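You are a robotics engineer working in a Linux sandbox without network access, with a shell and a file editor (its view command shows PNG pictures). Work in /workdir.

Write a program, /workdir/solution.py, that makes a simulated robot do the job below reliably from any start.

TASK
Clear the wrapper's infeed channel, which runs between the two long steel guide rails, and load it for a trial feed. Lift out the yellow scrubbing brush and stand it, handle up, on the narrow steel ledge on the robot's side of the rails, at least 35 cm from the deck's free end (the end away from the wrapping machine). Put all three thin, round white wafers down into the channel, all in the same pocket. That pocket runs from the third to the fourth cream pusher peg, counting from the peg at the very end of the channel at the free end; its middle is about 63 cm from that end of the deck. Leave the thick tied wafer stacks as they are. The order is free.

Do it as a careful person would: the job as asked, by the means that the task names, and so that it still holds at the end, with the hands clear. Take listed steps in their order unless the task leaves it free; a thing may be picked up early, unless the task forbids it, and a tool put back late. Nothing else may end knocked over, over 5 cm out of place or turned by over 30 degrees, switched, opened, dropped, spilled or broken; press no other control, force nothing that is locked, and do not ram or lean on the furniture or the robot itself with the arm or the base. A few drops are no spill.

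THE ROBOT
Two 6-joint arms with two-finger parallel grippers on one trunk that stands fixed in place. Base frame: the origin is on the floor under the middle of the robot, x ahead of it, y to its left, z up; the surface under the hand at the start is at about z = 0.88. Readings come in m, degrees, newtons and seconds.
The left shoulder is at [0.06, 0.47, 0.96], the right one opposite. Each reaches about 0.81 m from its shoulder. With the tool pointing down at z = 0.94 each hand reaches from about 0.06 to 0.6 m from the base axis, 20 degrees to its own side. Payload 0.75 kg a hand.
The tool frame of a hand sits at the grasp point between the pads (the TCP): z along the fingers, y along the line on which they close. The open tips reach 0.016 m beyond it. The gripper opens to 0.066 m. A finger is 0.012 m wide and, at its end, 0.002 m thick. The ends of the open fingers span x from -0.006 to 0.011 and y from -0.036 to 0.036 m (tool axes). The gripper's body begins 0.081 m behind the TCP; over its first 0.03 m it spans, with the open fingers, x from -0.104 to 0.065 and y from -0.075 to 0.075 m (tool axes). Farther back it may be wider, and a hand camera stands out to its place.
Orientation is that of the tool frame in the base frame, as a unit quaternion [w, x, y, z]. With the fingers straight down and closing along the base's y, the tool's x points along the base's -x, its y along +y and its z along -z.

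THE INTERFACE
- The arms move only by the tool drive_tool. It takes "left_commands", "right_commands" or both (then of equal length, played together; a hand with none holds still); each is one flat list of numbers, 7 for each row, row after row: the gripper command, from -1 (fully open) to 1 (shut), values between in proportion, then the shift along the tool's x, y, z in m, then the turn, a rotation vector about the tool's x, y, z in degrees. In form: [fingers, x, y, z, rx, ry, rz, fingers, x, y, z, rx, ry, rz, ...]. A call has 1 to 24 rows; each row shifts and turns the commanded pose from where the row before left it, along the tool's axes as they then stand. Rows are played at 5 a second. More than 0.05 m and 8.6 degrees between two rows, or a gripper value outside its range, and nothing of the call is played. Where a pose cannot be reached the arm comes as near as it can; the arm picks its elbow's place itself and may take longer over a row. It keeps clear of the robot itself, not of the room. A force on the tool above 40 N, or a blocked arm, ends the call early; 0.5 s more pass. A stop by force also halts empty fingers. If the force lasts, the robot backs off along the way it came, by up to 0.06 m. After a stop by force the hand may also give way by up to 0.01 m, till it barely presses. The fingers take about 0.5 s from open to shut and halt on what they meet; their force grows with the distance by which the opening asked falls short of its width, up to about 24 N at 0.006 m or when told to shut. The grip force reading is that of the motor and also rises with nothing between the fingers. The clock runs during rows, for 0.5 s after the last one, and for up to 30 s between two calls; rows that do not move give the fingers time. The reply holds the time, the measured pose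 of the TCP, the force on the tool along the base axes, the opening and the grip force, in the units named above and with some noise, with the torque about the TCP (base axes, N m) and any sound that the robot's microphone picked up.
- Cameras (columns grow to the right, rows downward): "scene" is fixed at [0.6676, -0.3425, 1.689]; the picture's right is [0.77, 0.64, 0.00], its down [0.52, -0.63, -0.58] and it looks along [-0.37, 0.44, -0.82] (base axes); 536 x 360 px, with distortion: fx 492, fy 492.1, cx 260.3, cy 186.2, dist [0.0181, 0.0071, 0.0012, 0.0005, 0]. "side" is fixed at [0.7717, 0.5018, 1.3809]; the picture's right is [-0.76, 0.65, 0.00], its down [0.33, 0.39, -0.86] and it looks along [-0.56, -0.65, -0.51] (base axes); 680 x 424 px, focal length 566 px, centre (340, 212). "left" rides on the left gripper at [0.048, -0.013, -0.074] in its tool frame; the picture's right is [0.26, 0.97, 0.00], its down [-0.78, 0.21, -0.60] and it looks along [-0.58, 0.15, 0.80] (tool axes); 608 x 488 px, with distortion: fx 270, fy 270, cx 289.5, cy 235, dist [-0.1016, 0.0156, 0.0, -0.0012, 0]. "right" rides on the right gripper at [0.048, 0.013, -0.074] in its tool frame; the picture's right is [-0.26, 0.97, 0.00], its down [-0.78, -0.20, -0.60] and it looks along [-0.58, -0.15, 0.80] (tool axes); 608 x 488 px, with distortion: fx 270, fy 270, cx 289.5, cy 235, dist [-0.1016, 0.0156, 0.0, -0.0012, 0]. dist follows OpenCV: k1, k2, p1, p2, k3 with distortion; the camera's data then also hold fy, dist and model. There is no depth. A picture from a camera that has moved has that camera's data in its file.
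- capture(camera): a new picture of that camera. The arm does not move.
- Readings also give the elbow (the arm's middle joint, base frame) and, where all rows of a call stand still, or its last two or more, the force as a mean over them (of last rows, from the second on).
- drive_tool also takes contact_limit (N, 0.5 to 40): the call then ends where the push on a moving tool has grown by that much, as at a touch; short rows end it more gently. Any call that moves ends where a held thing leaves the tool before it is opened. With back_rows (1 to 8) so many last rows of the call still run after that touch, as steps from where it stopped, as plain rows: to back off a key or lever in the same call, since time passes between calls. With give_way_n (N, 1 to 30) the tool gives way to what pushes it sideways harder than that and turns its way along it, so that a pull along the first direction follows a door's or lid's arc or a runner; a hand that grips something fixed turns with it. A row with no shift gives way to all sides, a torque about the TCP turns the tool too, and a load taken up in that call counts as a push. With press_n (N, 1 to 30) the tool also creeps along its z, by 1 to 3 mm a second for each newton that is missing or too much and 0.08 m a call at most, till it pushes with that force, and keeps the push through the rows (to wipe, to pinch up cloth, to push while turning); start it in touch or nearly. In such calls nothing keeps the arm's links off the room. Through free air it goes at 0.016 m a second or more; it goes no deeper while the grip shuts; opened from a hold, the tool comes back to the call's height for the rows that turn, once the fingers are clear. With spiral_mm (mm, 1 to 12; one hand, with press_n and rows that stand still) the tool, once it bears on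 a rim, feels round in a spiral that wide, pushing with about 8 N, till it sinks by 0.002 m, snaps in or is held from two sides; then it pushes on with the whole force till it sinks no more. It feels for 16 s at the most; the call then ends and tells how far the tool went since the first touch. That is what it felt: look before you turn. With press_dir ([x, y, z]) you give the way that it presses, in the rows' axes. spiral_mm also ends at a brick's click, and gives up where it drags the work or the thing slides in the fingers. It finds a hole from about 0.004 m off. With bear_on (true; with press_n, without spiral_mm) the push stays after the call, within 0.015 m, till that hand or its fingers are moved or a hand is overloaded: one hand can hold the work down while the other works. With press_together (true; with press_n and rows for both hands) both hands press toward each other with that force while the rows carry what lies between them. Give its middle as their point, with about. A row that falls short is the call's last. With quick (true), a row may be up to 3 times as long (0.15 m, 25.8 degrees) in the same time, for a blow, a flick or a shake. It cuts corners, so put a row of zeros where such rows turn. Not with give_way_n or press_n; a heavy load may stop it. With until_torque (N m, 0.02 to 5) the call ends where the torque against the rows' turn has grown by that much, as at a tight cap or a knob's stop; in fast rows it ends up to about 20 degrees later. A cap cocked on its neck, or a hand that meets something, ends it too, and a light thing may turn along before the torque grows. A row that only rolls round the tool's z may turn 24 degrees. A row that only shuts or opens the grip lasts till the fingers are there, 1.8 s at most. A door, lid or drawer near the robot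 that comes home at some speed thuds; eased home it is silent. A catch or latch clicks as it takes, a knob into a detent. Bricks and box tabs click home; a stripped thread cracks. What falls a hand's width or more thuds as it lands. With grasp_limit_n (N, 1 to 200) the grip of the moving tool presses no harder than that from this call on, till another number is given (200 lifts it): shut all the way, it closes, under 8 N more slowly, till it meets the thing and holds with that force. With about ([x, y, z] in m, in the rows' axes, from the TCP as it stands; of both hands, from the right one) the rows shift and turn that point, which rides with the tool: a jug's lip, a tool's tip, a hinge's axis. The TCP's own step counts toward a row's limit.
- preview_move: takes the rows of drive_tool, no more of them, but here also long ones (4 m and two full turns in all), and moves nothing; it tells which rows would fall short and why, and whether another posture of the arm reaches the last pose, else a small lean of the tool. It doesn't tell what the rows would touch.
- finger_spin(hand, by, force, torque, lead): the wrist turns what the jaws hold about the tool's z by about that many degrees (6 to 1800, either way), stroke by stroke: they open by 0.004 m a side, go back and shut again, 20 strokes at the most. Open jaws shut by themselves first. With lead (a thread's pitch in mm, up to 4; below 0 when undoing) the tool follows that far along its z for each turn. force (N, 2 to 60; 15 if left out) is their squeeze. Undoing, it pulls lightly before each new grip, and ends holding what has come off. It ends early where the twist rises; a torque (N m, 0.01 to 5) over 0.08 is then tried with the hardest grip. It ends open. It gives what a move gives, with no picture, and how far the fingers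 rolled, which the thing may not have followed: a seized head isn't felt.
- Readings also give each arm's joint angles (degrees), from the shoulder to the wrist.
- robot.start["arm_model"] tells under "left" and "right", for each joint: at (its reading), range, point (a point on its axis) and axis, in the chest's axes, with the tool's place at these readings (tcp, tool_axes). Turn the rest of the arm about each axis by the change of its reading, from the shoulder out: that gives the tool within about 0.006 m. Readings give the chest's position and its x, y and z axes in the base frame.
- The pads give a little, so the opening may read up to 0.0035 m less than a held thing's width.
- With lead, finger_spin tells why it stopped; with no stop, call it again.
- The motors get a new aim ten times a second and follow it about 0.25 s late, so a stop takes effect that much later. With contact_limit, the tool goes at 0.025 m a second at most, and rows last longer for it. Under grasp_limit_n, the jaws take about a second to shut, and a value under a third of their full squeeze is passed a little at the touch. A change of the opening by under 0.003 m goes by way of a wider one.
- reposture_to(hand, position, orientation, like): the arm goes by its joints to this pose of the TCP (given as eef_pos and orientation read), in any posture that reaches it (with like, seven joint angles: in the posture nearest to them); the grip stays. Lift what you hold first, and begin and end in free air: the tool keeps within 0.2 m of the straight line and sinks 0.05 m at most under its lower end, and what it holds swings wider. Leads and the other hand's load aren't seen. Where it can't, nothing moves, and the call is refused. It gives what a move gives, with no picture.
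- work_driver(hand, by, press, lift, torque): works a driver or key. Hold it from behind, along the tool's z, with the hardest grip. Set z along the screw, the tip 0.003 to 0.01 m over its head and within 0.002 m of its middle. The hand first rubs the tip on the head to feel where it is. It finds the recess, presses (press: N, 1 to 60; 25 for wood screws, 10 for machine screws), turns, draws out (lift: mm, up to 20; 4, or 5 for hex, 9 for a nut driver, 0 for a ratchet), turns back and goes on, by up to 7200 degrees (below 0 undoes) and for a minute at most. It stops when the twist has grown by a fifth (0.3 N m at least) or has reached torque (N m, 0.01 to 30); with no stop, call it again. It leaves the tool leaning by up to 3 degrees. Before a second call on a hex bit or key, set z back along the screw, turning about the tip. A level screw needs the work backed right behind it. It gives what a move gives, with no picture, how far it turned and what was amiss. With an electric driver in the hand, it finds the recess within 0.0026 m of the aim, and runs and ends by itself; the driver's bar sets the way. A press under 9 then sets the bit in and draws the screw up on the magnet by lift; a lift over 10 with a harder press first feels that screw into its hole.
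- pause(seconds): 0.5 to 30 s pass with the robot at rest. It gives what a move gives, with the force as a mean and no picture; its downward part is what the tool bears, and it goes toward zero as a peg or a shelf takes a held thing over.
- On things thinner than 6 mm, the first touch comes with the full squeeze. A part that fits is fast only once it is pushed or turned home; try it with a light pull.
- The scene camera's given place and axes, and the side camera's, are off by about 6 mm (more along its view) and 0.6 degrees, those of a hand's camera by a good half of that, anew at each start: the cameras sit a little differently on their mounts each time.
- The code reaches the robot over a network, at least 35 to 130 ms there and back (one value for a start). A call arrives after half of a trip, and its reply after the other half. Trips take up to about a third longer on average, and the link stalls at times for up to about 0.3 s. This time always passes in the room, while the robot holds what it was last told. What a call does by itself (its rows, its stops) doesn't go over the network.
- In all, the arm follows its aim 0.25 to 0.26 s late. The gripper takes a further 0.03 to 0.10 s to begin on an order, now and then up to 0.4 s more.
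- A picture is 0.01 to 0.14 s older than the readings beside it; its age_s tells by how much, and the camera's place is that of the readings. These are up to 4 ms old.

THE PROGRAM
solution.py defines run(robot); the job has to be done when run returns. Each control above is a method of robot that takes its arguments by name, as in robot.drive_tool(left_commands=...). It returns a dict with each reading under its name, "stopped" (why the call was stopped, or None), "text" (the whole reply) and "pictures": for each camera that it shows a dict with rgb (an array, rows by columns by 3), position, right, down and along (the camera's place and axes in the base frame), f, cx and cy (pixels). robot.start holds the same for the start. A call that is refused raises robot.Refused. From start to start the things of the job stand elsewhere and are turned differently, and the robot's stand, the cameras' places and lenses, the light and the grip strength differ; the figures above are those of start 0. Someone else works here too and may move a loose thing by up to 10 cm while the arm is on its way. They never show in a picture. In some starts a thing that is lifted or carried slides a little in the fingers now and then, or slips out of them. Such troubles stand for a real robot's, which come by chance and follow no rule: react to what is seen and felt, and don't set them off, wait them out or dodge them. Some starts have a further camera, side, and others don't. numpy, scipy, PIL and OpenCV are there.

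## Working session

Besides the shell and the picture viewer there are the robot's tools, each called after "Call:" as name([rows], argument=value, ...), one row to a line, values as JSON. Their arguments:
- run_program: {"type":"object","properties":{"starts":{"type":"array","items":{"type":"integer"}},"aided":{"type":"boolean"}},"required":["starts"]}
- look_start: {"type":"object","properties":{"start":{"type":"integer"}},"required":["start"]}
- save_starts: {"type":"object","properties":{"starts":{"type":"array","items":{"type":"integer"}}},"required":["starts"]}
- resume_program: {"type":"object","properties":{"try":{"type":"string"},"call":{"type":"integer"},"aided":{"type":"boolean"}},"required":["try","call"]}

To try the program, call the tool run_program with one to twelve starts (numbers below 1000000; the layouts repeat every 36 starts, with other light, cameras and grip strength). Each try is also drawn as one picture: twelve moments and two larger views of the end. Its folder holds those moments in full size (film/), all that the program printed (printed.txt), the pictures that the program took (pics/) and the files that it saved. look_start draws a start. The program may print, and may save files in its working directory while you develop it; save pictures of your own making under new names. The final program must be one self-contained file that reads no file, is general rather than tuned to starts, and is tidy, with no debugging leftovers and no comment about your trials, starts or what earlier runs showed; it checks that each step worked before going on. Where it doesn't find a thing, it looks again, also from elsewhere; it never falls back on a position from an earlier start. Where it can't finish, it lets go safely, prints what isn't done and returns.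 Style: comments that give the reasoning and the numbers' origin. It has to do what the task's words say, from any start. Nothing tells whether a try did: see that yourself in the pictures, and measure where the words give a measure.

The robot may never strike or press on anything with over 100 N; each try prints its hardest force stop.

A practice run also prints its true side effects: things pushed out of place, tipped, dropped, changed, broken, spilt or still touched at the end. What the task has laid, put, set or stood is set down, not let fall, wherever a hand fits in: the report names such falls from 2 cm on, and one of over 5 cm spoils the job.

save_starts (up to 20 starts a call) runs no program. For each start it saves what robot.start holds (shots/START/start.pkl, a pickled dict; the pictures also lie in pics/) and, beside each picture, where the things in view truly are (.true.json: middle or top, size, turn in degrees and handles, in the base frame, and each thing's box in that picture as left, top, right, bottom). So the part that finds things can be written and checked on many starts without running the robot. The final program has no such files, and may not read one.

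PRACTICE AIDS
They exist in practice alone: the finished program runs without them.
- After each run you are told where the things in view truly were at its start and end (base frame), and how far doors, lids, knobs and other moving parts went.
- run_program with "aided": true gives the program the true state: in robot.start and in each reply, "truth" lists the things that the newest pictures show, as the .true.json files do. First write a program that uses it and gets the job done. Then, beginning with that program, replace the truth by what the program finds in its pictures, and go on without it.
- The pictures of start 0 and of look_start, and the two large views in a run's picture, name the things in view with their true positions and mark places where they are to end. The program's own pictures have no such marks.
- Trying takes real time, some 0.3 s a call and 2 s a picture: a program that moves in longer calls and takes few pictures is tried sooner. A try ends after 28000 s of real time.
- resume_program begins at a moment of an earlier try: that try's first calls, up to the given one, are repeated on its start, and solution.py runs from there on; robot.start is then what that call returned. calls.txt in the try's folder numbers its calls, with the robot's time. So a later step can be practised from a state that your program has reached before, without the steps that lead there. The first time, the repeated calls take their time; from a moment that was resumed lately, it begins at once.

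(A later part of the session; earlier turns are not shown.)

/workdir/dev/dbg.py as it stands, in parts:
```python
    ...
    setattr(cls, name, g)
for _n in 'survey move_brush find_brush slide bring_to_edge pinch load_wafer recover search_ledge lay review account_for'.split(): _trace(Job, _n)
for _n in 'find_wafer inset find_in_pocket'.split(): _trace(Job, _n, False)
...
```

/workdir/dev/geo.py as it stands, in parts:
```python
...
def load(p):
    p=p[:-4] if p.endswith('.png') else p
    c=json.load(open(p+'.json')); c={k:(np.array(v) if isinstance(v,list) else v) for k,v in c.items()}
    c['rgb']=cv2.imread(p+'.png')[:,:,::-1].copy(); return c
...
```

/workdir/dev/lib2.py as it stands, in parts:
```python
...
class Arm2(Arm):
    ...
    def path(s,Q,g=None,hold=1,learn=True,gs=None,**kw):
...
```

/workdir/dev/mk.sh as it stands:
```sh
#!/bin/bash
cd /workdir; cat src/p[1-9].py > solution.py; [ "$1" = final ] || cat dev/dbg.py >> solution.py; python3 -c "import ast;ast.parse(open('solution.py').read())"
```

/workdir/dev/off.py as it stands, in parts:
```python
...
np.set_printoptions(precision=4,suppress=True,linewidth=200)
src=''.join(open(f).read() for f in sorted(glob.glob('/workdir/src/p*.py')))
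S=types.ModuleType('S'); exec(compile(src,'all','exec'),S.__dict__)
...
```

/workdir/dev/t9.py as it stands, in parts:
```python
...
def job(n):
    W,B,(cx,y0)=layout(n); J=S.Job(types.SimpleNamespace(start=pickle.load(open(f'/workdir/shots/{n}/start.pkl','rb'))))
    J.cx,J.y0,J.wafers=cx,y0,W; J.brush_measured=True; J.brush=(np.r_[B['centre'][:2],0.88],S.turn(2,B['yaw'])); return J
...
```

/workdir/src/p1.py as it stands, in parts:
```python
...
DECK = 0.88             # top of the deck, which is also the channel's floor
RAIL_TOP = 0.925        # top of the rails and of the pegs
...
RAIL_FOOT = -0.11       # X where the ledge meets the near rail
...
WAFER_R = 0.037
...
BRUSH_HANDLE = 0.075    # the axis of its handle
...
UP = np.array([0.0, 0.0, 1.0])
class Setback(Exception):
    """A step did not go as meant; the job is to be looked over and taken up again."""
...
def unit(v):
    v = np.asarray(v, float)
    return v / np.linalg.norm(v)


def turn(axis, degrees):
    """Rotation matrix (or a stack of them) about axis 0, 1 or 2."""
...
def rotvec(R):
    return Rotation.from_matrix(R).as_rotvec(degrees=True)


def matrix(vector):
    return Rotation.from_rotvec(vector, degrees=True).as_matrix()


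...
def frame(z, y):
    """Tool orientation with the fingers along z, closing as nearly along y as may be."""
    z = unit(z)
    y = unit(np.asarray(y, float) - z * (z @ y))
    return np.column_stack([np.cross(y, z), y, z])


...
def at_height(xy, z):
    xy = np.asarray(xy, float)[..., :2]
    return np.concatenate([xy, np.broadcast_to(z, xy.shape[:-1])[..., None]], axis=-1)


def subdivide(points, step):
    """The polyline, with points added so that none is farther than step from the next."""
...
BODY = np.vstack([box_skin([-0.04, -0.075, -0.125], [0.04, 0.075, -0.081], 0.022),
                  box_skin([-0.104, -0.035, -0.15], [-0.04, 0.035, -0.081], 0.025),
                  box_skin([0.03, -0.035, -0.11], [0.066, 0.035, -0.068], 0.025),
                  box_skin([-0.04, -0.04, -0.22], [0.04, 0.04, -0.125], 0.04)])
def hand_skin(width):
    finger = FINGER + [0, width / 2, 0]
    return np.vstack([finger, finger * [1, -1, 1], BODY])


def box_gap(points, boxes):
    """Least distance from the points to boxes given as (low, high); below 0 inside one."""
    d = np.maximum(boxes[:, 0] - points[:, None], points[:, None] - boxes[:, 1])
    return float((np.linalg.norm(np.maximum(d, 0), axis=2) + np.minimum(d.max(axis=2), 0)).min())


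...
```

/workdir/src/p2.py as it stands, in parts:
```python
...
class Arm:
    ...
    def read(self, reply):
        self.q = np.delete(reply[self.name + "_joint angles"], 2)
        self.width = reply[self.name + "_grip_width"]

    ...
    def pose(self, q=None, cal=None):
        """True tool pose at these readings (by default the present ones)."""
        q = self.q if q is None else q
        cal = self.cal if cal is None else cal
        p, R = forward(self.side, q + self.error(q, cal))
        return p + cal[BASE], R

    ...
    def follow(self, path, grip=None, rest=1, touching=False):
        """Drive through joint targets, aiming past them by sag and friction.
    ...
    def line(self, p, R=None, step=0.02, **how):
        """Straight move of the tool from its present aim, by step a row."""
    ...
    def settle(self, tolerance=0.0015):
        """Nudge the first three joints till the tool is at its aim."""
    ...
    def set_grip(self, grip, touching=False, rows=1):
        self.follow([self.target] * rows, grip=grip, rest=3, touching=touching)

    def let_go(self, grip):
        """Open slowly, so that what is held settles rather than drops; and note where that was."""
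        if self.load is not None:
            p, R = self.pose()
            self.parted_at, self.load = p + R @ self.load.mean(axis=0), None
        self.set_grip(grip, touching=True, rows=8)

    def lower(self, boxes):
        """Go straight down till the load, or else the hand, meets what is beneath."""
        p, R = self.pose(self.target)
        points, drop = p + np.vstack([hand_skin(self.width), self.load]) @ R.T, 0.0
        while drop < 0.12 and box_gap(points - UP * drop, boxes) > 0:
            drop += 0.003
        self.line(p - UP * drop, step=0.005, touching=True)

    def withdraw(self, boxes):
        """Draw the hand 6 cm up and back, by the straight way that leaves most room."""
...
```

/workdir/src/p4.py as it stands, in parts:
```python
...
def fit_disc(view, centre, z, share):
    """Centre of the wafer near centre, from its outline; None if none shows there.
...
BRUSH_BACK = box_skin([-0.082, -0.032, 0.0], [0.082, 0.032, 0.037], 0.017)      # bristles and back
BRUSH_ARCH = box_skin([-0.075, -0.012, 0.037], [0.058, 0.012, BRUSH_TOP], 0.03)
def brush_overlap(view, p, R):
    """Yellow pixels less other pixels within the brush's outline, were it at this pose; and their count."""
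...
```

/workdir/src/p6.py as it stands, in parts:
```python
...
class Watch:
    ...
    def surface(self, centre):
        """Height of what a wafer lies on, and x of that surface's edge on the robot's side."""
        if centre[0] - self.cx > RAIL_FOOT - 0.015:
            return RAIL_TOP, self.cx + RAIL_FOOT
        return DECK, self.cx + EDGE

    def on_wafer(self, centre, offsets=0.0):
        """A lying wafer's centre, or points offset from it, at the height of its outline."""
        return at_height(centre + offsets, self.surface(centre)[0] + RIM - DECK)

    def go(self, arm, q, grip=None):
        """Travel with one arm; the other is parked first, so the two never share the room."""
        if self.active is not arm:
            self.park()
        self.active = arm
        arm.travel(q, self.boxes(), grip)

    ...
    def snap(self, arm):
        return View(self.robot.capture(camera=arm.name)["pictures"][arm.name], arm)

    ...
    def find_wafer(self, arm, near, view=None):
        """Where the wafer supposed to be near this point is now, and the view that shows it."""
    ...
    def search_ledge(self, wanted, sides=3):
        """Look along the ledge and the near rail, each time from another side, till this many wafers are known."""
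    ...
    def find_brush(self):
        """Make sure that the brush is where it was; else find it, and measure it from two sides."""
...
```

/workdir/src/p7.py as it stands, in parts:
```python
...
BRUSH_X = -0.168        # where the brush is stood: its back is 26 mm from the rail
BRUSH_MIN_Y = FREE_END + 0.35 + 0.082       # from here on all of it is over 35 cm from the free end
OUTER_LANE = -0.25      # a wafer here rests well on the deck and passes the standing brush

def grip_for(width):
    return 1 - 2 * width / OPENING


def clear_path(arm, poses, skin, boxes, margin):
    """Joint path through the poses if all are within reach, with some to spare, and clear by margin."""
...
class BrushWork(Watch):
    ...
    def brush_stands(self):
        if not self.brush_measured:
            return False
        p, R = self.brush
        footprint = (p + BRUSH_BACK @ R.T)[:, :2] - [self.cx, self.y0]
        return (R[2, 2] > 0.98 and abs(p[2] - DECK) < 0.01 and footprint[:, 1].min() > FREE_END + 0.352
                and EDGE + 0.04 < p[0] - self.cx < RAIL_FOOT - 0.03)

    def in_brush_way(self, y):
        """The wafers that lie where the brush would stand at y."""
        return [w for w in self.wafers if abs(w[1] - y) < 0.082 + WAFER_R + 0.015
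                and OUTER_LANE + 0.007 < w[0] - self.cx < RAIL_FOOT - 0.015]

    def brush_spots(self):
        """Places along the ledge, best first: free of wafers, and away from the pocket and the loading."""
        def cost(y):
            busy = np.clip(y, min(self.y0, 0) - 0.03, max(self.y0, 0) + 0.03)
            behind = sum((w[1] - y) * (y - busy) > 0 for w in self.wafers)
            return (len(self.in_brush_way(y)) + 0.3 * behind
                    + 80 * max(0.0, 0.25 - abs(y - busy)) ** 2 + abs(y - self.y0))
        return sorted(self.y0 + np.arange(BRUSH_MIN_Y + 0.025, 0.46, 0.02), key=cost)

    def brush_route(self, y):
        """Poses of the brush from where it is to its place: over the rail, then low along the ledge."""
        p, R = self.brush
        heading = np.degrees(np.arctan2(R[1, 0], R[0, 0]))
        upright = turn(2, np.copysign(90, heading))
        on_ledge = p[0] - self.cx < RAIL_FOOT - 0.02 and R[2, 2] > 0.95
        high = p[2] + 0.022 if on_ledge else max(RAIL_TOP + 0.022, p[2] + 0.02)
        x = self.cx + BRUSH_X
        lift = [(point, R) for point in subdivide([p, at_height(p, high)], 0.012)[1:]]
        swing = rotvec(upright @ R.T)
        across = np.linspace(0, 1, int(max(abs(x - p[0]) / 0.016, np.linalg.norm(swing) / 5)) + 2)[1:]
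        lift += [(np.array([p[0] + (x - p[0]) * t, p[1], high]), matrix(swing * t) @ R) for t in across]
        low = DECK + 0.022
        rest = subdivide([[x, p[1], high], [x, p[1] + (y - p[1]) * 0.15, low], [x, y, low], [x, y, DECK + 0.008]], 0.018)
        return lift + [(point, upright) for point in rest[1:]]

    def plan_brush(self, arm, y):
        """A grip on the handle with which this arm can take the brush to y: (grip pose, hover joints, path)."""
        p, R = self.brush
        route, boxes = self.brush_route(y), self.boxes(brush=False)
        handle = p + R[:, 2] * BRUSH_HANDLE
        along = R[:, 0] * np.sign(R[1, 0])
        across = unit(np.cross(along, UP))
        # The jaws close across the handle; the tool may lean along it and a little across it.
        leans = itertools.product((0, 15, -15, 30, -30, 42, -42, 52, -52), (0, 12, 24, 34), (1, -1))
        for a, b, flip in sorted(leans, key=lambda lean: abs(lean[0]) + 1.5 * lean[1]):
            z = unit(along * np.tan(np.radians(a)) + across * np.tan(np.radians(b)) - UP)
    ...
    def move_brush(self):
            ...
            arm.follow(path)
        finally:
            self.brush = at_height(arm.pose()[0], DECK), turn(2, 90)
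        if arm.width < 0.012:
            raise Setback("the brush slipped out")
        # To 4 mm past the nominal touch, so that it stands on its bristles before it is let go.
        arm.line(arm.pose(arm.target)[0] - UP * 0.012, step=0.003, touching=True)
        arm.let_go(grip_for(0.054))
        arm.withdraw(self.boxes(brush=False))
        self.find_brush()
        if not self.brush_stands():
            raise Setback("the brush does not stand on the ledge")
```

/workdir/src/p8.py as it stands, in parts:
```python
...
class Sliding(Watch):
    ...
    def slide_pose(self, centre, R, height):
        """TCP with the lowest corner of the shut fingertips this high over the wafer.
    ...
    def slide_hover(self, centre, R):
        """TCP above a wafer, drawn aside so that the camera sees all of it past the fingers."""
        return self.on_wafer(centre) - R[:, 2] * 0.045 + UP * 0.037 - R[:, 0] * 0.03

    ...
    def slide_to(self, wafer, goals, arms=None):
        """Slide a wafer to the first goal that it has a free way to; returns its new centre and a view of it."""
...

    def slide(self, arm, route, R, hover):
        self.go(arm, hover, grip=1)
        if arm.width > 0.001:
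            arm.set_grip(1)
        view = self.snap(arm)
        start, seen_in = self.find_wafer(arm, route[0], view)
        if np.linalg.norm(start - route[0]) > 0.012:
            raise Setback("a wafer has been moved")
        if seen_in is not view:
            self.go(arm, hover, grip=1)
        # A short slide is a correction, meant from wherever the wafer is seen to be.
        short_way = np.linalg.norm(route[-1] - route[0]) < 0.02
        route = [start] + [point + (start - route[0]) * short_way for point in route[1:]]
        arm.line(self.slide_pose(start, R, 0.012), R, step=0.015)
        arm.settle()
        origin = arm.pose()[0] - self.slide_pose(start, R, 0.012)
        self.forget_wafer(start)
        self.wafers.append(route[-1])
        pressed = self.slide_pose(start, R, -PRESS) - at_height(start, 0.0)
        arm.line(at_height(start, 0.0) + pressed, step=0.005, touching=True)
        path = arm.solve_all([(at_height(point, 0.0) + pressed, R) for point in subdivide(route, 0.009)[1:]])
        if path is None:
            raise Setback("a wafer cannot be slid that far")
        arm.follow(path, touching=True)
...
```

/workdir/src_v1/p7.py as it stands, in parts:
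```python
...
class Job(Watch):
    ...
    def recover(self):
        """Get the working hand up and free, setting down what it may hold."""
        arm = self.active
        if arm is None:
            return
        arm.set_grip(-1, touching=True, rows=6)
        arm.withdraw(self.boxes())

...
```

```bash
cd /workdir; cat > dev/moves.py <<'E'
import sys; sys.path.insert(0,'/workdir/dev')
from off import *
# list jumps of things that the hand did not cause
for d in sorted(glob.glob('/workdir/runs/0[1-9]*')):
    if int(d.split('/')[-1][:3])<int(sys.argv[1]): continue
    try: st,views,log=pickle.load(open(d+'/log.pkl','rb'))
    except Exception as e: continue
    known=[]; prev=None; out=[]
    for n,k,r in log:
        name=[x for x in k if x.endswith('commands')][0].split('_')[0]; p=np.array(r[name+'_eef_pos'])
        for t in r.get('truth') or []:
            if t['name'] not in('single sago wafer','scrubbing brush'): continue
            c=np.array(t['centre']); same=[x for x in known if x[0]==t['name']]
            near=[x for x in same if np.linalg.norm(x[1]-c)<0.004]
            if near: near[0][1]=c; near[0][2]=n; continue
            if len(same)<(3 if 'wafer' in t['name'] else 1): known.append([t['name'],c,n]); continue
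            cur=[np.array(u['centre']) for u in r['truth'] if u['name']==t['name']]
            free=[x for x in same if all(np.linalg.norm(x[1]-u)>0.004 for u in cur)]
            if not free: continue
            x=min(free,key=lambda x:np.linalg.norm(x[1]-c)) if np.linalg.norm((p-c)[:2])>0.04 else min(free,key=lambda x:np.linalg.norm(x[1]-(prev if prev is not None else c)))
            if np.linalg.norm((p-c)[:2])>0.045 and c[2]<0.925 and abs(x[1][2]-c[2])<0.003 and np.linalg.norm(x[1]-c)>0.012:
                print(d[14:],t['name'][-5:],'last seen #%d'%x[2],'now #%d'%n,'t %.0f'%r['clock'],x[1][:2],'->',c[:2],'d %.3f'%np.linalg.norm(x[1]-c),'hand before',(prev-x[1]).round(3),'after',(p-x[1]).round(3))
            x[1]=c; x[2]=n
        prev=p
E
python3 dev/moves.py 12
```

```text
012_start0 wafer last seen #74 now #76 t 127 [ 0.355 -0.089] -> [ 0.383 -0.005] d 0.089 hand before [0.021 0.017 0.084] after [0.007 0.008 0.031]
013_start1 wafer last seen #100 now #102 t 180 [0.407 0.009] -> [ 0.389 -0.056] d 0.067 hand before [-0.024 -0.006  0.085] after [0.002 0.007 0.028]
013_start14 wafer last seen #152 now #154 t 282 [0.379 0.306] -> [0.326 0.369] d 0.082 hand before [-0.029  0.002  0.082] after [ 0.005 -0.001  0.031]
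013_start2 wafer last seen #106 now #108 t 195 [ 0.392 -0.125] -> [ 0.34  -0.047] d 0.094 hand before [-0.029 -0.003  0.081] after [ 0.003 -0.004  0.029]
013_start34 wafer last seen #103 now #105 t 182 [0.542 0.053] -> [0.529 0.152] d 0.100 hand before [-0.034 -0.005  0.081] after [ 0.    -0.001  0.032]
013_start5 brush last seen #83 now #85 t 131 [ 0.478 -0.346] -> [ 0.483 -0.295] d 0.051 hand before [-0.018  0.065  0.168] after [-0.049  0.127  0.044]
013_start5 brush last seen #101 now #102 t 161 [ 0.483 -0.295] -> [ 0.498 -0.299] d 0.016 hand before [-0.121  0.043 -0.024] after [-0.029  0.107  0.04 ]
015_start5 wafer last seen #47 now #49 t 80 [ 0.485 -0.219] -> [ 0.464 -0.299] d 0.083 hand before [-0.014 -0.024  0.085] after [ 0.002 -0.006  0.029]
015_start5 wafer last seen #81 now #82 t 141 [ 0.402 -0.299] -> [ 0.376 -0.299] d 0.026 hand before [ 0.072 -0.055  0.128] after [ 0.043 -0.047  0.263]
```

```bash
cd /workdir; python3 - <<'E'
import re
def sub(f,a,b):
    s=open(f).read(); assert s.count(a)==1,(f,a,s.count(a)); open(f,'w').write(s.replace(a,b))
sub('src/p2.py','''    def lower(self, boxes):
''','''    def touch_down(self, farthest):
        """Sink by small steps till the hand lags because its load is borne; then take the push off."""
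        def lag():
            return self.pose()[0][2] - self.pose(self.target)[0][2]

        free = lag()
        for _ in range(round(farthest / 0.004)):
            self.line(self.pose(self.target)[0] - UP * 0.004, step=0.002, touching=True)
            if lag() > free + 0.006:        # friction alone holds it back by up to 4 mm
                break
        self.line(self.pose()[0], touching=True)

    def lower(self, boxes):
''')
s=open('src/p7.py').read()
a=s.index('    def in_brush_way'); 
s=s[:a]+'''    def in_brush_way(self, y):
        """The wafers on the ledge that lie level with the brush's place at y."""
        return [w for w in self.wafers if abs(w[1] - y) < BRUSH_ROOM - 0.015 and self.surface(w)[0] == DECK]

    def brush_spots(self):
        """Places along the ledge, best first: free of wafers, and away from the pocket and the loading."""
        def cost(y):
            busy = np.clip(y, min(self.y0, 0) - 0.03, max(self.y0, 0) + 0.03)
            behind = sum((w[1] - y) * (y - busy) > 0 for w in self.wafers)
            return (len(self.in_brush_way(y)) + 0.3 * behind
                    + 80 * max(0.0, 0.25 - abs(y - busy)) ** 2 + abs(y - self.y0))
        return sorted(self.y0 + np.arange(BRUSH_MIN_Y + 0.025, 0.46, 0.02), key=cost)

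    def make_room(self, wafer, y):
        """Slide a wafer past the end of the brush's place at y, or at least out beside it."""
        outer = self.cx + OUTER_LANE
        toward = np.sign(self.y0 / 2 - y)
        past = [(x, y + toward * (BRUSH_ROOM + more)) for more in (0, 0.04) for x in (outer, wafer[0])]
        return (self.slide_to(wafer, past) or wafer[0] < outer + 0.007
                or self.slide_to(wafer, [(outer, wafer[1] + dy) for dy in (0, 0.04, -0.04, 0.09, -0.09)]))

    def brush_route(self, y):
        """Poses of the brush from where it is to over its place: across the rail, then low along the ledge."""
        p, R = self.brush
        heading = np.degrees(np.arctan2(R[1, 0], R[0, 0]))
        upright = turn(2, np.copysign(90, heading))
        on_ledge = p[0] - self.cx < RAIL_FOOT - 0.02 and R[2, 2] > 0.95
        high = (p[2] if on_ledge else max(RAIL_TOP, p[2])) + BRUSH_CLEAR
        x = self.cx + BRUSH_X
        lift = [(point, R) for point in subdivide([p, at_height(p, high)], 0.012)[1:]]
        swing = rotvec(upright @ R.T)
        across = np.linspace(0, 1, int(max(abs(x - p[0]) / 0.016, np.linalg.norm(swing) / 5)) + 2)[1:]
        lift += [(np.array([p[0] + (x - p[0]) * t, p[1], high]), matrix(swing * t) @ R) for t in across]
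        low = DECK + BRUSH_CLEAR
        rest = subdivide([[x, p[1], high], [x, p[1] + (y - p[1]) * 0.15, low], [x, y, low], [x, y, DECK + 0.016]], 0.018)
        return lift + [(point, upright) for point in rest[1:]]

    def plan_brush(self, arm, y):
        """A grip on the handle with which this arm can take the brush to y: (TCP, tool axes, hover joints, path)."""
        p, R = self.brush
        route, boxes = self.brush_route(y), self.boxes(brush=False)
        along = R[:, 0] * np.sign(R[1, 0])
        across = unit(np.cross(along, UP))
        # The jaws close across the handle; the tool may lean along it and a little across it.
        leans = itertools.product((0, 15, -15, 30, -30, 42, -42, 52, -52), (0, 12, 24, 34), (1, -1))
        for a, b, flip in sorted(leans, key=lambda lean: abs(lean[0]) + 2 * lean[1]):
            z = unit(along * np.tan(np.radians(a)) + across * np.tan(np.radians(b)) - UP)
            tool = frame(z, flip * np.cross(z, along))
            grasp = p + R[:, 2] * BRUSH_HANDLE + z * BRUSH_DEPTH
            inside_p, inside_R = R.T @ (grasp - p), R.T @ tool
            poses = [(grasp - z * 0.055 + UP * 0.02, tool), (grasp, tool)]
            poses += [(bp + bR @ inside_p, bR @ inside_R) for bp, bR in route]
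            last_p, last_R = poses[-1]
            poses.append((last_p - UP * 0.016 - last_R[:, 2] * 0.04, last_R))       # backed off the handle
            path = clear_path(arm, poses, hand_skin(BRUSH_OPENING), boxes, 0.006)
            if path is not None:
                return grasp, tool, path[0], path[2:-1]
        return None

    def choose_brush_move(self, spots):
        """The arm and the plan for the first of the spots that will do; wafers in the way there are slid aside."""
        arms = self.arms if self.brush[0][1] > 0 else self.arms[::-1]
        for y, arm in itertools.product(spots, arms):
            plan = self.plan_brush(arm, y)
            if plan is not None and all(self.make_room(wafer, y) for wafer in self.in_brush_way(y)):
                return arm, plan
        raise Setback("the brush is out of reach")

    def move_brush(self):
        self.find_brush()
        if not self.brush_stands():
            self.search_ledge(3 - self.loaded, sides=1)
            self.carry_brush(self.brush_spots())

    def carry_brush(self, spots):
        arm, (grasp, tool, hover, path) = self.choose_brush_move(spots)
        self.go(arm, hover, grip=-1)
        self.brush_measured = False
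        for short, step in ((0.03, 0.015), (0.0, 0.008)):
            # It may have been moved meanwhile, so what shows of it from here has to be where it should.
            match, count = brush_overlap(self.snap(arm), *self.brush)
            if match < 0.4 * count:
                raise Setback("the brush is not where it was")
            arm.line(grasp - tool[:, 2] * short, step=step, grip=grip_for(BRUSH_OPENING))
            arm.settle(0.003)
        arm.set_grip(1, touching=True)
        if not 0.017 < arm.width < 0.03:
            raise Setback("the jaws did not close on the brush's handle")

        p, R = self.brush
        arm.load = (p + BRUSH_BACK @ R.T - grasp) @ tool
        try:
            arm.follow(path)
        finally:
            p, R = arm.pose()
            self.brush = at_height(p - R[:, 2] * BRUSH_DEPTH, DECK), turn(2, 90)
        if arm.width < 0.012:
            raise Setback("the brush slipped out")
        # By feel, since it may have slid in the fingers; and straight back, or a finger would hook the handle.
        arm.touch_down(0.032)
        arm.let_go(grip_for(BRUSH_OPENING))
        arm.line(arm.pose(arm.target)[0] - R[:, 2] * 0.04, step=0.008)
        arm.withdraw(self.boxes())
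        self.find_brush()
        if not self.brush_stands():
            raise Setback("the brush does not stand on the ledge")
'''
s=s.replace('''OUTER_LANE = -0.25 ''','''BRUSH_ROOM = 0.082 + WAFER_R + 0.035        # from its middle to that of a wafer well past its end
BRUSH_CLEAR = 0.028     # over the rail or the deck: the arm may sag, and the handle slide, by 10 mm each
BRUSH_DEPTH = 0.006     # the handle is gripped this far behind the TCP, so that a slide leaves it between the pads
BRUSH_OPENING = 0.048   # 12 mm free on each side of the handle; wider, a leaning finger meets the brush's back
OUTER_LANE = -0.25 ''')
open('src/p7.py','w').write(s)
sub('src/p8.py','''    def slide(self, arm, route, R, hover):
        self.go(arm, hover, grip=1)
        if arm.width > 0.001:
            arm.set_grip(1)
        view = self.snap(arm)
        start, seen_in = self.find_wafer(arm, route[0], view)
        if np.linalg.norm(start - route[0]) > 0.012:
            raise Setback("a wafer has been moved")
        if seen_in is not view:
            self.go(arm, hover, grip=1)
        # A short slide is a correction, meant from wherever the wafer is seen to be.
        short_way = np.linalg.norm(route[-1] - route[0]) < 0.02
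        route = [start] + [point + (start - route[0]) * short_way for point in route[1:]]
        arm.line(self.slide_pose(start, R, 0.012), R, step=0.015)
        arm.settle()
        origin''','''    def come_over(self, arm, wafer, R, hover):
        """Look at a wafer from the hover joints, then bring the fingertips just over it; returns its centre."""
        self.go(arm, hover, grip=1)
        if arm.width > 0.001:
            arm.set_grip(1)
        view = self.snap(arm)
        centre, seen_in = self.find_wafer(arm, wafer, view)
        if np.linalg.norm(centre - wafer) > 0.012:
            raise Setback("a wafer has been moved")
        if seen_in is not view:
            self.go(arm, hover, grip=1)
        arm.line(self.slide_pose(centre, R, 0.012), R, step=0.015)
        arm.settle()
        return centre

    def slide(self, arm, route, R, hover):
        start = self.come_over(arm, route[0], R, hover)
        # Had it been moved just now, the fingertips might shove it off the deck by its rim.
        # They hide most of it from here, so in case of doubt it is looked at again from above.
        glimpse = fit_disc(self.snap(arm), start, self.on_wafer(start)[2], 0.2)
        if glimpse is None or np.linalg.norm(glimpse - start) > 0.008:
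            print("glimpse", glimpse, start)
            arm.line(self.slide_hover(start, R))
            start = self.come_over(arm, route[0], R, hover)
        # A short slide is a correction, meant from wherever the wafer is seen to be.
        short_way = np.linalg.norm(route[-1] - route[0]) < 0.02
        route = [start] + [point + (start - route[0]) * short_way for point in route[1:]]
        origin''')
sub('src/p9.py','arm.withdraw(self.boxes(brush=False))','arm.withdraw(self.boxes())')
E
cat dev/t9.py; sed -i "s/survey move_brush find_brush/survey move_brush carry_brush find_brush/" dev/dbg.py
```

```text
import sys; sys.path.insert(0,'/workdir/dev')
from off import *
def layout(n):
    T={}
    for f in glob.glob(f'/workdir/shots/{n}/pics/*.true.json'):
        for t in json.load(open(f))['things']:
            if 'centre' in t: T[(t['name'],tuple(t['centre']))]=t
    return [np.array(k[1][:2]) for k in T if k[0]=='single sago wafer'],[T[k] for k in T if k[0]=='scrubbing brush'][0],OFFS[str(n)]
def job(n):
    W,B,(cx,y0)=layout(n); J=S.Job(types.SimpleNamespace(start=pickle.load(open(f'/workdir/shots/{n}/start.pkl','rb'))))
    J.cx,J.y0,J.wafers=cx,y0,W; J.brush_measured=True; J.brush=(np.r_[B['centre'][:2],0.88],S.turn(2,B['yaw'])); return J
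if __name__=='__main__':
  for n in (map(int,sys.argv[1:]) if sys.argv[1:] else range(36)):
    t=time.time(); J=job(n); print(n,'%.2f %.2f'%(J.cx,J.y0),end=' ')
    arms=J.arms if J.brush[0][1]>0 else J.arms[::-1]
    ch=next(((a,y) for y in J.brush_spots() for a in arms if J.plan_brush(a,y)),None)
    if ch is None: print('NO BRUSH'); continue
    a,y=ch; print(a.name[0],'Y %.2f'%(y-J.y0),'block',len(J.in_brush_way(y)),J.plan_brush(a,y)[0][1][:,2].round(2),end=' ')
    J.brush=(np.array([J.cx+S.BRUSH_X,y,0.88]),S.turn(2,90))
    try: J.choose_loader()
    except S.Setback: print('NO LOADER'); continue
    R,_,dn,*_=J.lay_poses(J.loader,*J.lay_pose); print(J.loader.name[0],J.lay_pose,'w%d tip%d'%(J.lay_width*1000,1000*((dn+R@[0,-J.loader.side*J.lay_width/2,0.016])[2]-0.88)),end=' '); t1=time.time()
    ys=np.arange(-0.24,0.25,0.03); print(''.join('0' if J.plan_pinch(np.array([J.cx+S.EDGE+S.INSET,y]),S.INSET,[0]) else '.' for y in ys),''.join('0' if J.plan_pinch(np.array([J.cx+S.RAIL_FOOT+S.INSET,J.y0+y]),S.INSET) else '.' for y in np.arange(-0.09,0.1,0.03)),'%.1f %.1fs'%(t1-t,time.time()-t1))
```

```bash
cd /workdir; sed -i 's/J.plan_brush(a,y)\[0\]\[1\]\[:,2\]/J.plan_brush(a,y)[1][:,2]/' dev/t9.py; (python3 dev/t9.py $(seq 0 17) > /tmp/a.txt & python3 dev/t9.py $(seq 18 35) > /tmp/b.txt; wait); cat /tmp/a.txt /tmp/b.txt | cut -c1-130
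```

```text
0 0.55 0.03 l Y 0.27 block 0 [ 0.13 -0.78 -0.61] l [-80, 48] w48 tip23 .....000000000000 0000000 0.3 0.7s
1 0.60 0.08 l Y 0.29 block 0 [ 0.31 -0.64 -0.71] l [-80, 45] w30 tip27 .....000000000000 0000000 0.2 0.6s
2 0.55 -0.02 l Y 0.41 block 0 [ 0.26 -0.76 -0.59] r [-80, 48] w48 tip23 000000000000..... 0000000 0.8 0.6s
3 0.65 0.23 l Y 0.27 block 0 [ 0.56 -0.   -0.83] l [-50, 57] w39 tip34 ......00000000000 0000000 0.2 0.6s
4 0.60 0.08 l Y 0.27 block 0 [ 0.31 -0.64 -0.71] l [-80, 45] w30 tip27 .....000000000000 0000000 0.2 0.6s
5 0.65 -0.17 r Y -0.17 block 1 [ 0.34  0.62 -0.71] r [-50, 54] w30 tip34 00000000000...... 0000000 0.4 0.7s
6 0.55 -0.07 r Y -0.17 block 1 [ 0.    0.67 -0.74] r [-80, 51] w57 tip23 000000000000..... 0000000 0.6 1.2s
7 0.65 0.23 l Y 0.27 block 0 [ 0.56 -0.   -0.83] l [-50, 57] w39 tip34 ......00000000000 0000000 0.2 0.6s
8 0.55 -0.07 r Y 0.25 block 1 [ 0.13  0.78 -0.61] r [-80, 51] w57 tip23 000000000000..... 0000000 1.0 0.6s
9 0.65 0.23 l Y 0.27 block 0 [ 0.56 -0.   -0.83] l [-50, 57] w39 tip34 ......00000000000 0000000 0.2 0.5s
10 0.65 0.23 l Y 0.27 block 0 [ 0.56 -0.   -0.83] l [-50, 57] w39 tip34 ......00000000000 0000000 0.2 0.6s
11 0.55 -0.07 r Y -0.17 block 1 [ 0.    0.67 -0.74] r [-80, 51] w57 tip23 000000000000..... 0000000 0.9 1.2s
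12 0.60 -0.12 r Y -0.17 block 1 [ 0.16  0.66 -0.73] r [-80, 48] w48 tip23 000000000000..... 0000000 0.7 0.8s
13 0.60 -0.22 r Y -0.17 block 1 [ 0.2   0.25 -0.95] r [-80, 54] w66 tip23 00000000000...... 0000000 0.5 0.8s
14 0.55 0.03 l Y 0.43 block 0 [ 0.13 -0.78 -0.61] l [-80, 48] w48 tip23 .....000000000000 0000000 0.3 0.6s
15 0.55 0.13 l Y 0.27 block 0 [ 0.2  -0.25 -0.95] l [-80, 51] w57 tip23 .....000000000000 0000000 0.2 0.5s
16 0.55 -0.07 r Y 0.25 block 1 [ 0.13  0.78 -0.61] r [-80, 51] w57 tip23 000000000000..... 0000000 1.0 0.6s
17 0.55 0.23 l Y 0.27 block 0 [-0.   -0.26 -0.97] l [-80, 57] w66 tip26 .....000000000000 0000000 0.1 0.5s
18 0.60 -0.12 r Y -0.17 block 1 [ 0.16  0.66 -0.73] r [-80, 48] w48 tip23 000000000000..... 0000000 0.7 0.8s
19 0.55 0.03 l Y 0.27 block 0 [ 0.13 -0.78 -0.61] l [-80, 48] w48 tip23 .....000000000000 0000000 0.3 0.7s
20 0.60 -0.07 r Y -0.17 block 0 [ 0.31  0.64 -0.71] r [-80, 45] w30 tip27 000000000000..... 0000000 0.3 0.8s
21 0.60 -0.22 r Y -0.17 block 0 [ 0.2   0.25 -0.95] r [-80, 54] w66 tip23 00000000000...... 0000000 0.5 0.7s
22 0.55 0.03 l Y 0.27 block 0 [ 0.13 -0.78 -0.61] l [-80, 48] w48 tip23 .....000000000000 0000000 0.3 0.7s
23 0.60 0.18 l Y 0.27 block 0 [-0.   -0.79 -0.62] l [-80, 51] w57 tip23 .....000000000000 0000000 0.2 0.6s
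24 0.55 -0.07 r Y -0.17 block 0 [ 0.01  0.67 -0.74] r [-80, 51] w57 tip23 000000000000..... 0000000 0.6 1.2s
25 0.55 -0.17 r Y -0.17 block 1 [ 0.21 -0.   -0.98] r [-80, 54] w66 tip23 000000000000..... 0000000 0.7 0.7s
26 0.55 0.13 l Y 0.27 block 0 [ 0.2  -0.25 -0.95] l [-80, 51] w57 tip23 .....000000000000 0000000 0.2 0.5s
27 0.55 0.03 l Y 0.27 block 0 [ 0.13 -0.78 -0.61] l [-80, 48] w48 tip23 .....000000000000 0000000 0.3 0.7s
28 0.55 0.13 l Y 0.27 block 0 [ 0.2  -0.25 -0.95] l [-80, 51] w57 tip23 .....000000000000 0000000 0.2 0.5s
29 0.55 -0.17 r Y 0.35 block 0 [ 0.01  0.79 -0.61] r [-80, 54] w66 tip23 000000000000..... 0000000 0.8 0.6s
30 0.55 0.03 l Y 0.27 block 0 [ 0.13 -0.78 -0.61] l [-80, 48] w48 tip23 .....000000000000 0000000 0.3 0.7s
31 0.55 -0.07 r Y 0.25 block 1 [ 0.13  0.78 -0.61] r [-80, 51] w57 tip23 000000000000..... 0000000 1.0 0.6s
32 0.65 0.13 l Y 0.27 block 0 [ 0.45 -0.6  -0.66] l [-60, 48] w11 tip35 ......00000000000 0000000 0.2 0.6s
33 0.55 0.23 l Y 0.27 block 0 [ 0.  0. -1.] l [-80, 57] w66 tip26 .....000000000000 0000000 0.1 0.5s
34 0.70 0.28 l Y 0.27 block 0 [ 0.5  -0.43 -0.75] l [-40, 51] w11 tip37 .......0000000000 0000000 0.2 0.8s
35 0.55 0.03 l Y 0.27 block 0 [ 0.13 -0.78 -0.61] l [-80, 48] w48 tip23 .....000000000000 0000000 0.3 0.7s
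```

```bash
cd /workdir; cat > dev/ed.py <<'E'
def sub(f,a,b):
    f='/workdir/src/'+f+'.py' if '/' not in f else f
    s=open(f).read(); assert s.count(a)==1,(f,a,s.count(a)); open(f,'w').write(s.replace(a,b))
def between(f,a,b,new):
    f='/workdir/src/'+f+'.py'; s=open(f).read(); i=s.index(a); j=s.index(b,i) if b else len(s); open(f,'w').write(s[:i]+new+s[j:])
E
python3 - <<'E'
import sys; sys.path.insert(0,'dev')
from ed import *
between('p7','    def plan_brush','    def choose_brush_move','''    def brush_grips(self):
        """Grips (TCP, tool axes) across the handle, the most upright first.

        The tool may lean along the handle and a little across it. The handle is taken as deep
        between the pads as the brush's back allows, so that it stays there if it slides.
        """
        p, R = self.brush
        along = R[:, 0] * np.sign(R[1, 0])
        across = unit(np.cross(along, UP))
        back, arch = (np.array([[part.min(axis=0), part.max(axis=0)]]) for part in (BRUSH_BACK, BRUSH_ARCH))
        leans = itertools.product((0, 15, -15, 30, -30, 42, -42, 52, -52), (0, 12, 24, 34), (1, -1))
        for a, b, flip in sorted(leans, key=lambda lean: abs(lean[0]) + 1.5 * lean[1]):
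            z = unit(along * np.tan(np.radians(a)) + across * np.tan(np.radians(b)) - UP)
            tool = frame(z, flip * np.cross(z, along))
            for depth in (0.012, 0.008, 0.004):
                grasp = p + R[:, 2] * BRUSH_HANDLE + z * depth
                hand, body = ((grasp - p + skin @ tool.T) @ R for skin in (hand_skin(BRUSH_OPENING), BODY))
                if box_gap(hand, back) > 0.005 and box_gap(body, arch) > 0.008 or depth == 0.004:
                    yield grasp, tool
                    break

    def plan_brush(self, arm, y):
        """A grip with which this arm can take the brush to y: (TCP, tool axes, hover joints, path)."""
        p, R = self.brush
        route, boxes = self.brush_route(y), self.boxes(brush=False)
        for grasp, tool in self.brush_grips():
            inside_p, inside_R = R.T @ (grasp - p), R.T @ tool
            poses = [(grasp - tool[:, 2] * 0.06 + UP * 0.02, tool), (grasp, tool)]
            poses += [(bp + bR @ inside_p, bR @ inside_R) for bp, bR in route]
            last_p, last_R = poses[-1]
            poses.append((last_p - UP * 0.016 - last_R[:, 2] * 0.045, last_R))      # backed off the handle
            path = clear_path(arm, poses, hand_skin(BRUSH_OPENING), boxes, 0.006)
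            if path is not None:
                return grasp, tool, path[0], path[2:-1]
        return None

''')
sub('p7','''BRUSH_DEPTH = 0.006     # the handle is gripped this far behind the TCP, so that a slide leaves it between the pads
''','')
sub('p7','''            p, R = arm.pose()
            self.brush = at_height(p - R[:, 2] * BRUSH_DEPTH, DECK), turn(2, 90)
''','''            p, R = arm.pose()
            self.brush = at_height(p + R @ arm.load.mean(axis=0), DECK), turn(2, 90)
''')
sub('p7','R[:, 2] * 0.04, step','R[:, 2] * 0.045, step')
sub('p7','((0.03, 0.015), (0.0, 0.008))','((0.035, 0.015), (0.0, 0.008))')
E
cat > dev/t13.py <<'E'
from t9 import *
for n in map(int,sys.argv[1:]):
    J=job(n); arms=J.arms if J.brush[0][1]>0 else J.arms[::-1]
    ch=next(((a,y) for y in J.brush_spots() for a in arms if J.plan_brush(a,y)),None)
    if ch is None: print(n,'NO'); continue
    a,y=ch; g,t,*_=J.plan_brush(a,y); print(n,'%.2f %.2f'%(J.cx,J.y0),a.name[0],'Y %.2f'%(y-J.y0),len(J.in_brush_way(y)),t[:,2].round(2),'depth %.3f'%np.linalg.norm(g-J.brush[0]-[0,0,0.075]))
E
cd dev; python3 t13.py 0 1 2 3 5 6 8 12 13 14 15 17 20 23 25 29 32 33 34
```

```text
0 0.55 0.03 l Y 0.27 0 [ 0.36 -0.47 -0.81] depth 0.008
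1 0.60 0.08 l Y 0.29 0 [ 0.31 -0.64 -0.71] depth 0.008
2 0.55 -0.02 l Y 0.43 0 [ 0.26 -0.76 -0.59] depth 0.008
3 0.65 0.23 l Y 0.27 0 [ 0.56 -0.   -0.83] depth 0.004
5 0.65 -0.17 r Y -0.17 1 [ 0.55  0.2  -0.81] depth 0.004
6 0.55 -0.07 r Y -0.17 1 [ 0.    0.67 -0.74] depth 0.012
8 0.55 -0.07 r Y 0.25 1 [ 0.13  0.78 -0.61] depth 0.004
12 0.60 -0.12 r Y -0.17 1 [ 0.56 -0.   -0.83] depth 0.004
13 0.60 -0.22 r Y -0.17 1 [ 0.2   0.25 -0.95] depth 0.008
14 0.55 0.03 l Y 0.43 0 [ 0.36 -0.47 -0.81] depth 0.008
15 0.55 0.13 l Y 0.27 0 [ 0.2  -0.25 -0.95] depth 0.008
17 0.55 0.23 l Y 0.27 0 [-0.   -0.26 -0.97] depth 0.012
20 0.60 -0.07 r Y -0.17 0 [ 0.31  0.64 -0.71] depth 0.008
23 0.60 0.18 l Y 0.27 0 [ 0.18 -0.49 -0.85] depth 0.012
25 0.55 -0.17 r Y -0.17 1 [ 0.21 -0.   -0.98] depth 0.012
29 0.55 -0.17 r Y 0.35 0 [ 0.01  0.79 -0.61] depth 0.004
32 0.65 0.13 l Y 0.27 0 [ 0.45 -0.6  -0.66] depth 0.004
33 0.55 0.23 l Y 0.27 0 [ 0.  0. -1.] depth 0.012
34 0.70 0.28 l Y 0.27 0 [ 0.5  -0.43 -0.75] depth 0.004
```

```bash
cd /workdir; dev/mk.sh; cat > dev/sum.sh <<'E'
#!/bin/bash
for d in /workdir/runs/$1_*; do echo "== ${d##*/} $(grep -E '^(Done|Not done)' $d/printed.txt) $(grep -E '^end' $d/printed.txt | cut -c1-24)"; grep -E "Setback|STOP|Error|SOUND|not flat|glimpse" $d/printed.txt | cut -c1-130 | uniq -c | head -${2:-12}; done
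E
chmod +x dev/sum.sh
```

```text
(no output)
```

Call:
run_program(starts=[5,32,8,34,2,12,3,29], aided=true)

```text
start 5: the program ran to its end; ended at 1605 s after 1092 calls; force stops 0; side effects: brush tipped; picture: runs/017_start5/film.png
truly, at the start (base frame, m): scrubbing brush middle [0.653, -0.167, 0.922], turned 88.0 degrees; rear ledge top [0.455, 0.12, 0.88], turned 90.0 degrees; single sago wafer middle [0.483, 0.068, 0.882], turned -151.0 degrees; single sago wafer middle [0.472, -0.088, 0.882], turned -81.0 degrees; single sago wafer middle [0.485, -0.219, 0.882], turned -2.0 degrees; chain pusher middle [0.65, -0.28, 0.882], slid to -0.0 (shut -0.104, open 0.004); fanned tied wafer stack middle [0.65, 0.204, 0.916], turned 90.0 degrees; chain pusher middle [0.65, 0.15, 0.882], slid to -0.0 (shut -0.104, open 0.004); chain pusher middle [0.65, -0.065, 0.882], slid to -0.0 (shut -0.104, open 0.004)
truly, at the end (base frame, m): scrubbing brush middle [0.486, -0.347, 0.906], turned 90.0 degrees; rear ledge top [0.455, 0.12, 0.88], turned 90.0 degrees; single sago wafer middle [0.483, 0.068, 0.882], turned -151.0 degrees; tail feed pocket top [0.65, -0.173, 0.88], turned 90.0 degrees; single sago wafer middle [0.472, -0.088, 0.882], turned -81.0 degrees; single sago wafer middle [0.388, -0.195, 0.882], turned -2.0 degrees; medium tied wafer stack middle [0.45, 0.5, 0.917], turned 90.0 degrees; long tied wafer stack middle [0.45, 0.65, 0.917], turned 90.0 degrees; long tied wafer stack middle [0.65, 0.417, 0.916], turned 90.0 degrees
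truly, parts that move: chain pusher slides from -104 (shut) to 4 (open) mm: -0 at the start, -0 to -0 on the way, -0 at the end; sliding guide rail slides from 0 (shut) to 30 (open) mm: 0 at the start, 0 to 0 on the way, 0 at the end; chain carrier slides from -675 (shut) to 1438 (open) mm: 0 at the start, 0 to 0 on the way, 0 at the end; chain carrier slides from -578 (shut) to 1534 (open) mm: 0 at the start, 0 to 0 on the way, 0 at the end; chain pusher slides from -95 (shut) to 13 (open) mm: -0 at the start, -0 to -0 on the way, -0 at the end; tail clamp knob turns from 0 (shut) to 180 (open) degrees: 0 at the start, 0 to 0 on the way, 0 at the end
found
1459.4 #992 >recover
1462.7 #993 >review
1462.7 #993  >search_ledge 1
1462.7 #993  >find_brush
Setback: the brush was not found
1530.0 #1041 >recover
1532.9 #1042 >review
1532.9 #1042  >search_ledge 1
1532.9 #1042  >find_brush
Setback: the brush was not found
1599.4 #1090 >recover
Not done: the brush does not stand on the ledge; 3 of the wafers are not in the pocket.
end 1605 s, 1092 calls                                                                                                                                                                                                                                                                                                                                                                                                                                                                                                                                                                                                                                                                                                                                                                                                                                                                                                                                                                                                                                                                                                                                                                                                                                                                                                                                                                                             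                                                                                                                                                                                                                                                                                                                                                                                                                                                                                                                                                                                                                                                                                                                                                                                       .

start 32: the program ran to its end; ended at 1340 s after 985 calls; force stops 0; side effects: brush tipped; picture: runs/017_start32/film.png
truly, at the start (base frame, m): scrubbing brush middle [0.65, 0.122, 0.922], turned 90.0 degrees; rear ledge top [0.455, 0.42, 0.88], turned 90.0 degrees; single sago wafer middle [0.444, 0.203, 0.882], turned 101.0 degrees; tail feed pocket top [0.65, 0.127, 0.88], turned 90.0 degrees; single sago wafer middle [0.403, -0.028, 0.882], turned -88.0 degrees; single sago wafer middle [0.5, -0.078, 0.882], turned 102.0 degrees; chain pusher middle [0.65, 0.235, 0.882], slid to -0.0 (shut -0.104, open 0.004); chain pusher middle [0.65, 0.02, 0.882], slid to -0.0 (shut -0.104, open 0.004)
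truly, at the end (base frame, m): scrubbing brush middle [0.437, 0.404, 0.906], turned 116.0 degrees; rear ledge top [0.455, 0.42, 0.88], turned 90.0 degrees; single sago wafer middle [0.443, 0.203, 0.882], turned 101.0 degrees; tail feed pocket top [0.65, 0.127, 0.88], turned 90.0 degrees; single sago wafer middle [0.403, -0.028, 0.882], turned -88.0 degrees; single sago wafer middle [0.5, -0.078, 0.882], turned 102.0 degrees; fanned tied wafer stack middle [0.65, 0.504, 0.916], turned 90.0 degrees
truly, parts that move: chain pusher slides from -104 (shut) to 4 (open) mm: -0 at the start, -0 to -0 on the way, -0 at the end; sliding guide rail slides from 0 (shut) to 30 (open) mm: 0 at the start, 0 to 0 on the way, 0 at the end; chain carrier slides from -890 (shut) to 1223 (open) mm: 0 at the start, 0 to 0 on the way, 0 at the end; chain carrier slides from -793 (shut) to 1320 (open) mm: 0 at the start, 0 to 0 on the way, 0 at the end; chain carrier slides from -675 (shut) to 1438 (open) mm: 0 at the start, 0 to 0 on the way, 0 at the end; chain carrier slides from -578 (shut) to 1534 (open) mm: 0 at the start, 0 to 0 on the way, 0 at the end; chain carrier slides from -460 (shut) to 1653 (open) mm: 0 at the start, 0 to 0 on the way, 0 at the end; chain pusher slides from -95 (shut) to 13 (open) mm: -0 at the start, -0 to -0 on the way, -0 at the end
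s not found
1201.5 #881 >recover
1203.6 #882 >review
1203.6 #882  >search_ledge 1
1203.6 #882  >find_brush
Setback: the brush was not found
1268.8 #932 >recover
1270.9 #933 >review
1270.9 #933  >search_ledge 1
1270.9 #933  >find_brush
Setback: the brush was not found
1336.6 #983 >recover
Not done: the brush does not stand on the ledge; 3 of the wafers are not in the pocket.
end 1340 s, 985 calls                                                                                                                                                                                                                                                                                                                                                                                                                                                                                                                                                                                                                                                                                                                                                                                                                                                                                                                                                                                                                                                                                                                                                                                                                                                                                                                                                                                                                                                                                                                                                                                                                                                                                                                                                                                                                                                                                                                                                                                                                                                                                  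                                                                                                  .

start 8: the program ran to its end; ended at 458 s after 267 calls; force stops 0; side effects: none; picture: runs/017_start8/film.png
truly, at the start (base frame, m): scrubbing brush middle [0.55, -0.078, 0.922], turned 90.0 degrees; rear ledge top [0.355, 0.22, 0.88], turned 90.0 degrees; single sago wafer middle [0.34, 0.154, 0.882], turned -144.0 degrees; tail feed pocket top [0.55, -0.073, 0.88], turned 90.0 degrees; single sago wafer middle [0.375, -0.045, 0.882], turned -28.0 degrees; single sago wafer middle [0.375, -0.175, 0.882], turned -69.0 degrees; chain pusher middle [0.55, -0.18, 0.882], slid to -0.0 (shut -0.104, open 0.004); chain pusher middle [0.55, 0.035, 0.882], slid to -0.0 (shut -0.104, open 0.004); chain pusher middle [0.55, -0.395, 0.882], slid to -0.0 (shut -0.104, open 0.004); chain pusher middle [0.55, 0.25, 0.882], slid to -0.0 (shut -0.104, open 0.004); fanned tied wafer stack middle [0.55, 0.304, 0.916], turned 90.0 degrees
truly, at the end (base frame, m): scrubbing brush middle [0.378, 0.182, 0.922], turned 90.0 degrees; rear ledge top [0.355, 0.22, 0.88], turned 90.0 degrees; single sago wafer middle [0.55, -0.029, 0.891], turned -63.0 degrees; tail feed pocket top [0.55, -0.073, 0.88], turned 90.0 degrees; single sago wafer middle [0.551, -0.021, 0.887], turned 50.0 degrees; single sago wafer middle [0.551, -0.016, 0.882], turned 0.0 degrees; medium tied wafer stack middle [0.35, 0.6, 0.917], turned 90.0 degrees; long tied wafer stack middle [0.55, 0.517, 0.916], turned 90.0 degrees; chain pusher middle [0.55, 0.465, 0.882], slid to -0.0 (shut -0.104, open 0.004); chain pusher middle [0.55, -0.395, 0.882], slid to -0.0 (shut -0.104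, open 0.004); fanned tied wafer stack middle [0.55, 0.304, 0.916], turned 90.0 degrees; long tied wafer stack middle [0.35, 0.75, 0.917], turned 90.0 degrees; chain pusher middle [0.55, -0.609, 0.873], slid to -0.0 (shut -0.095, open 0.013)
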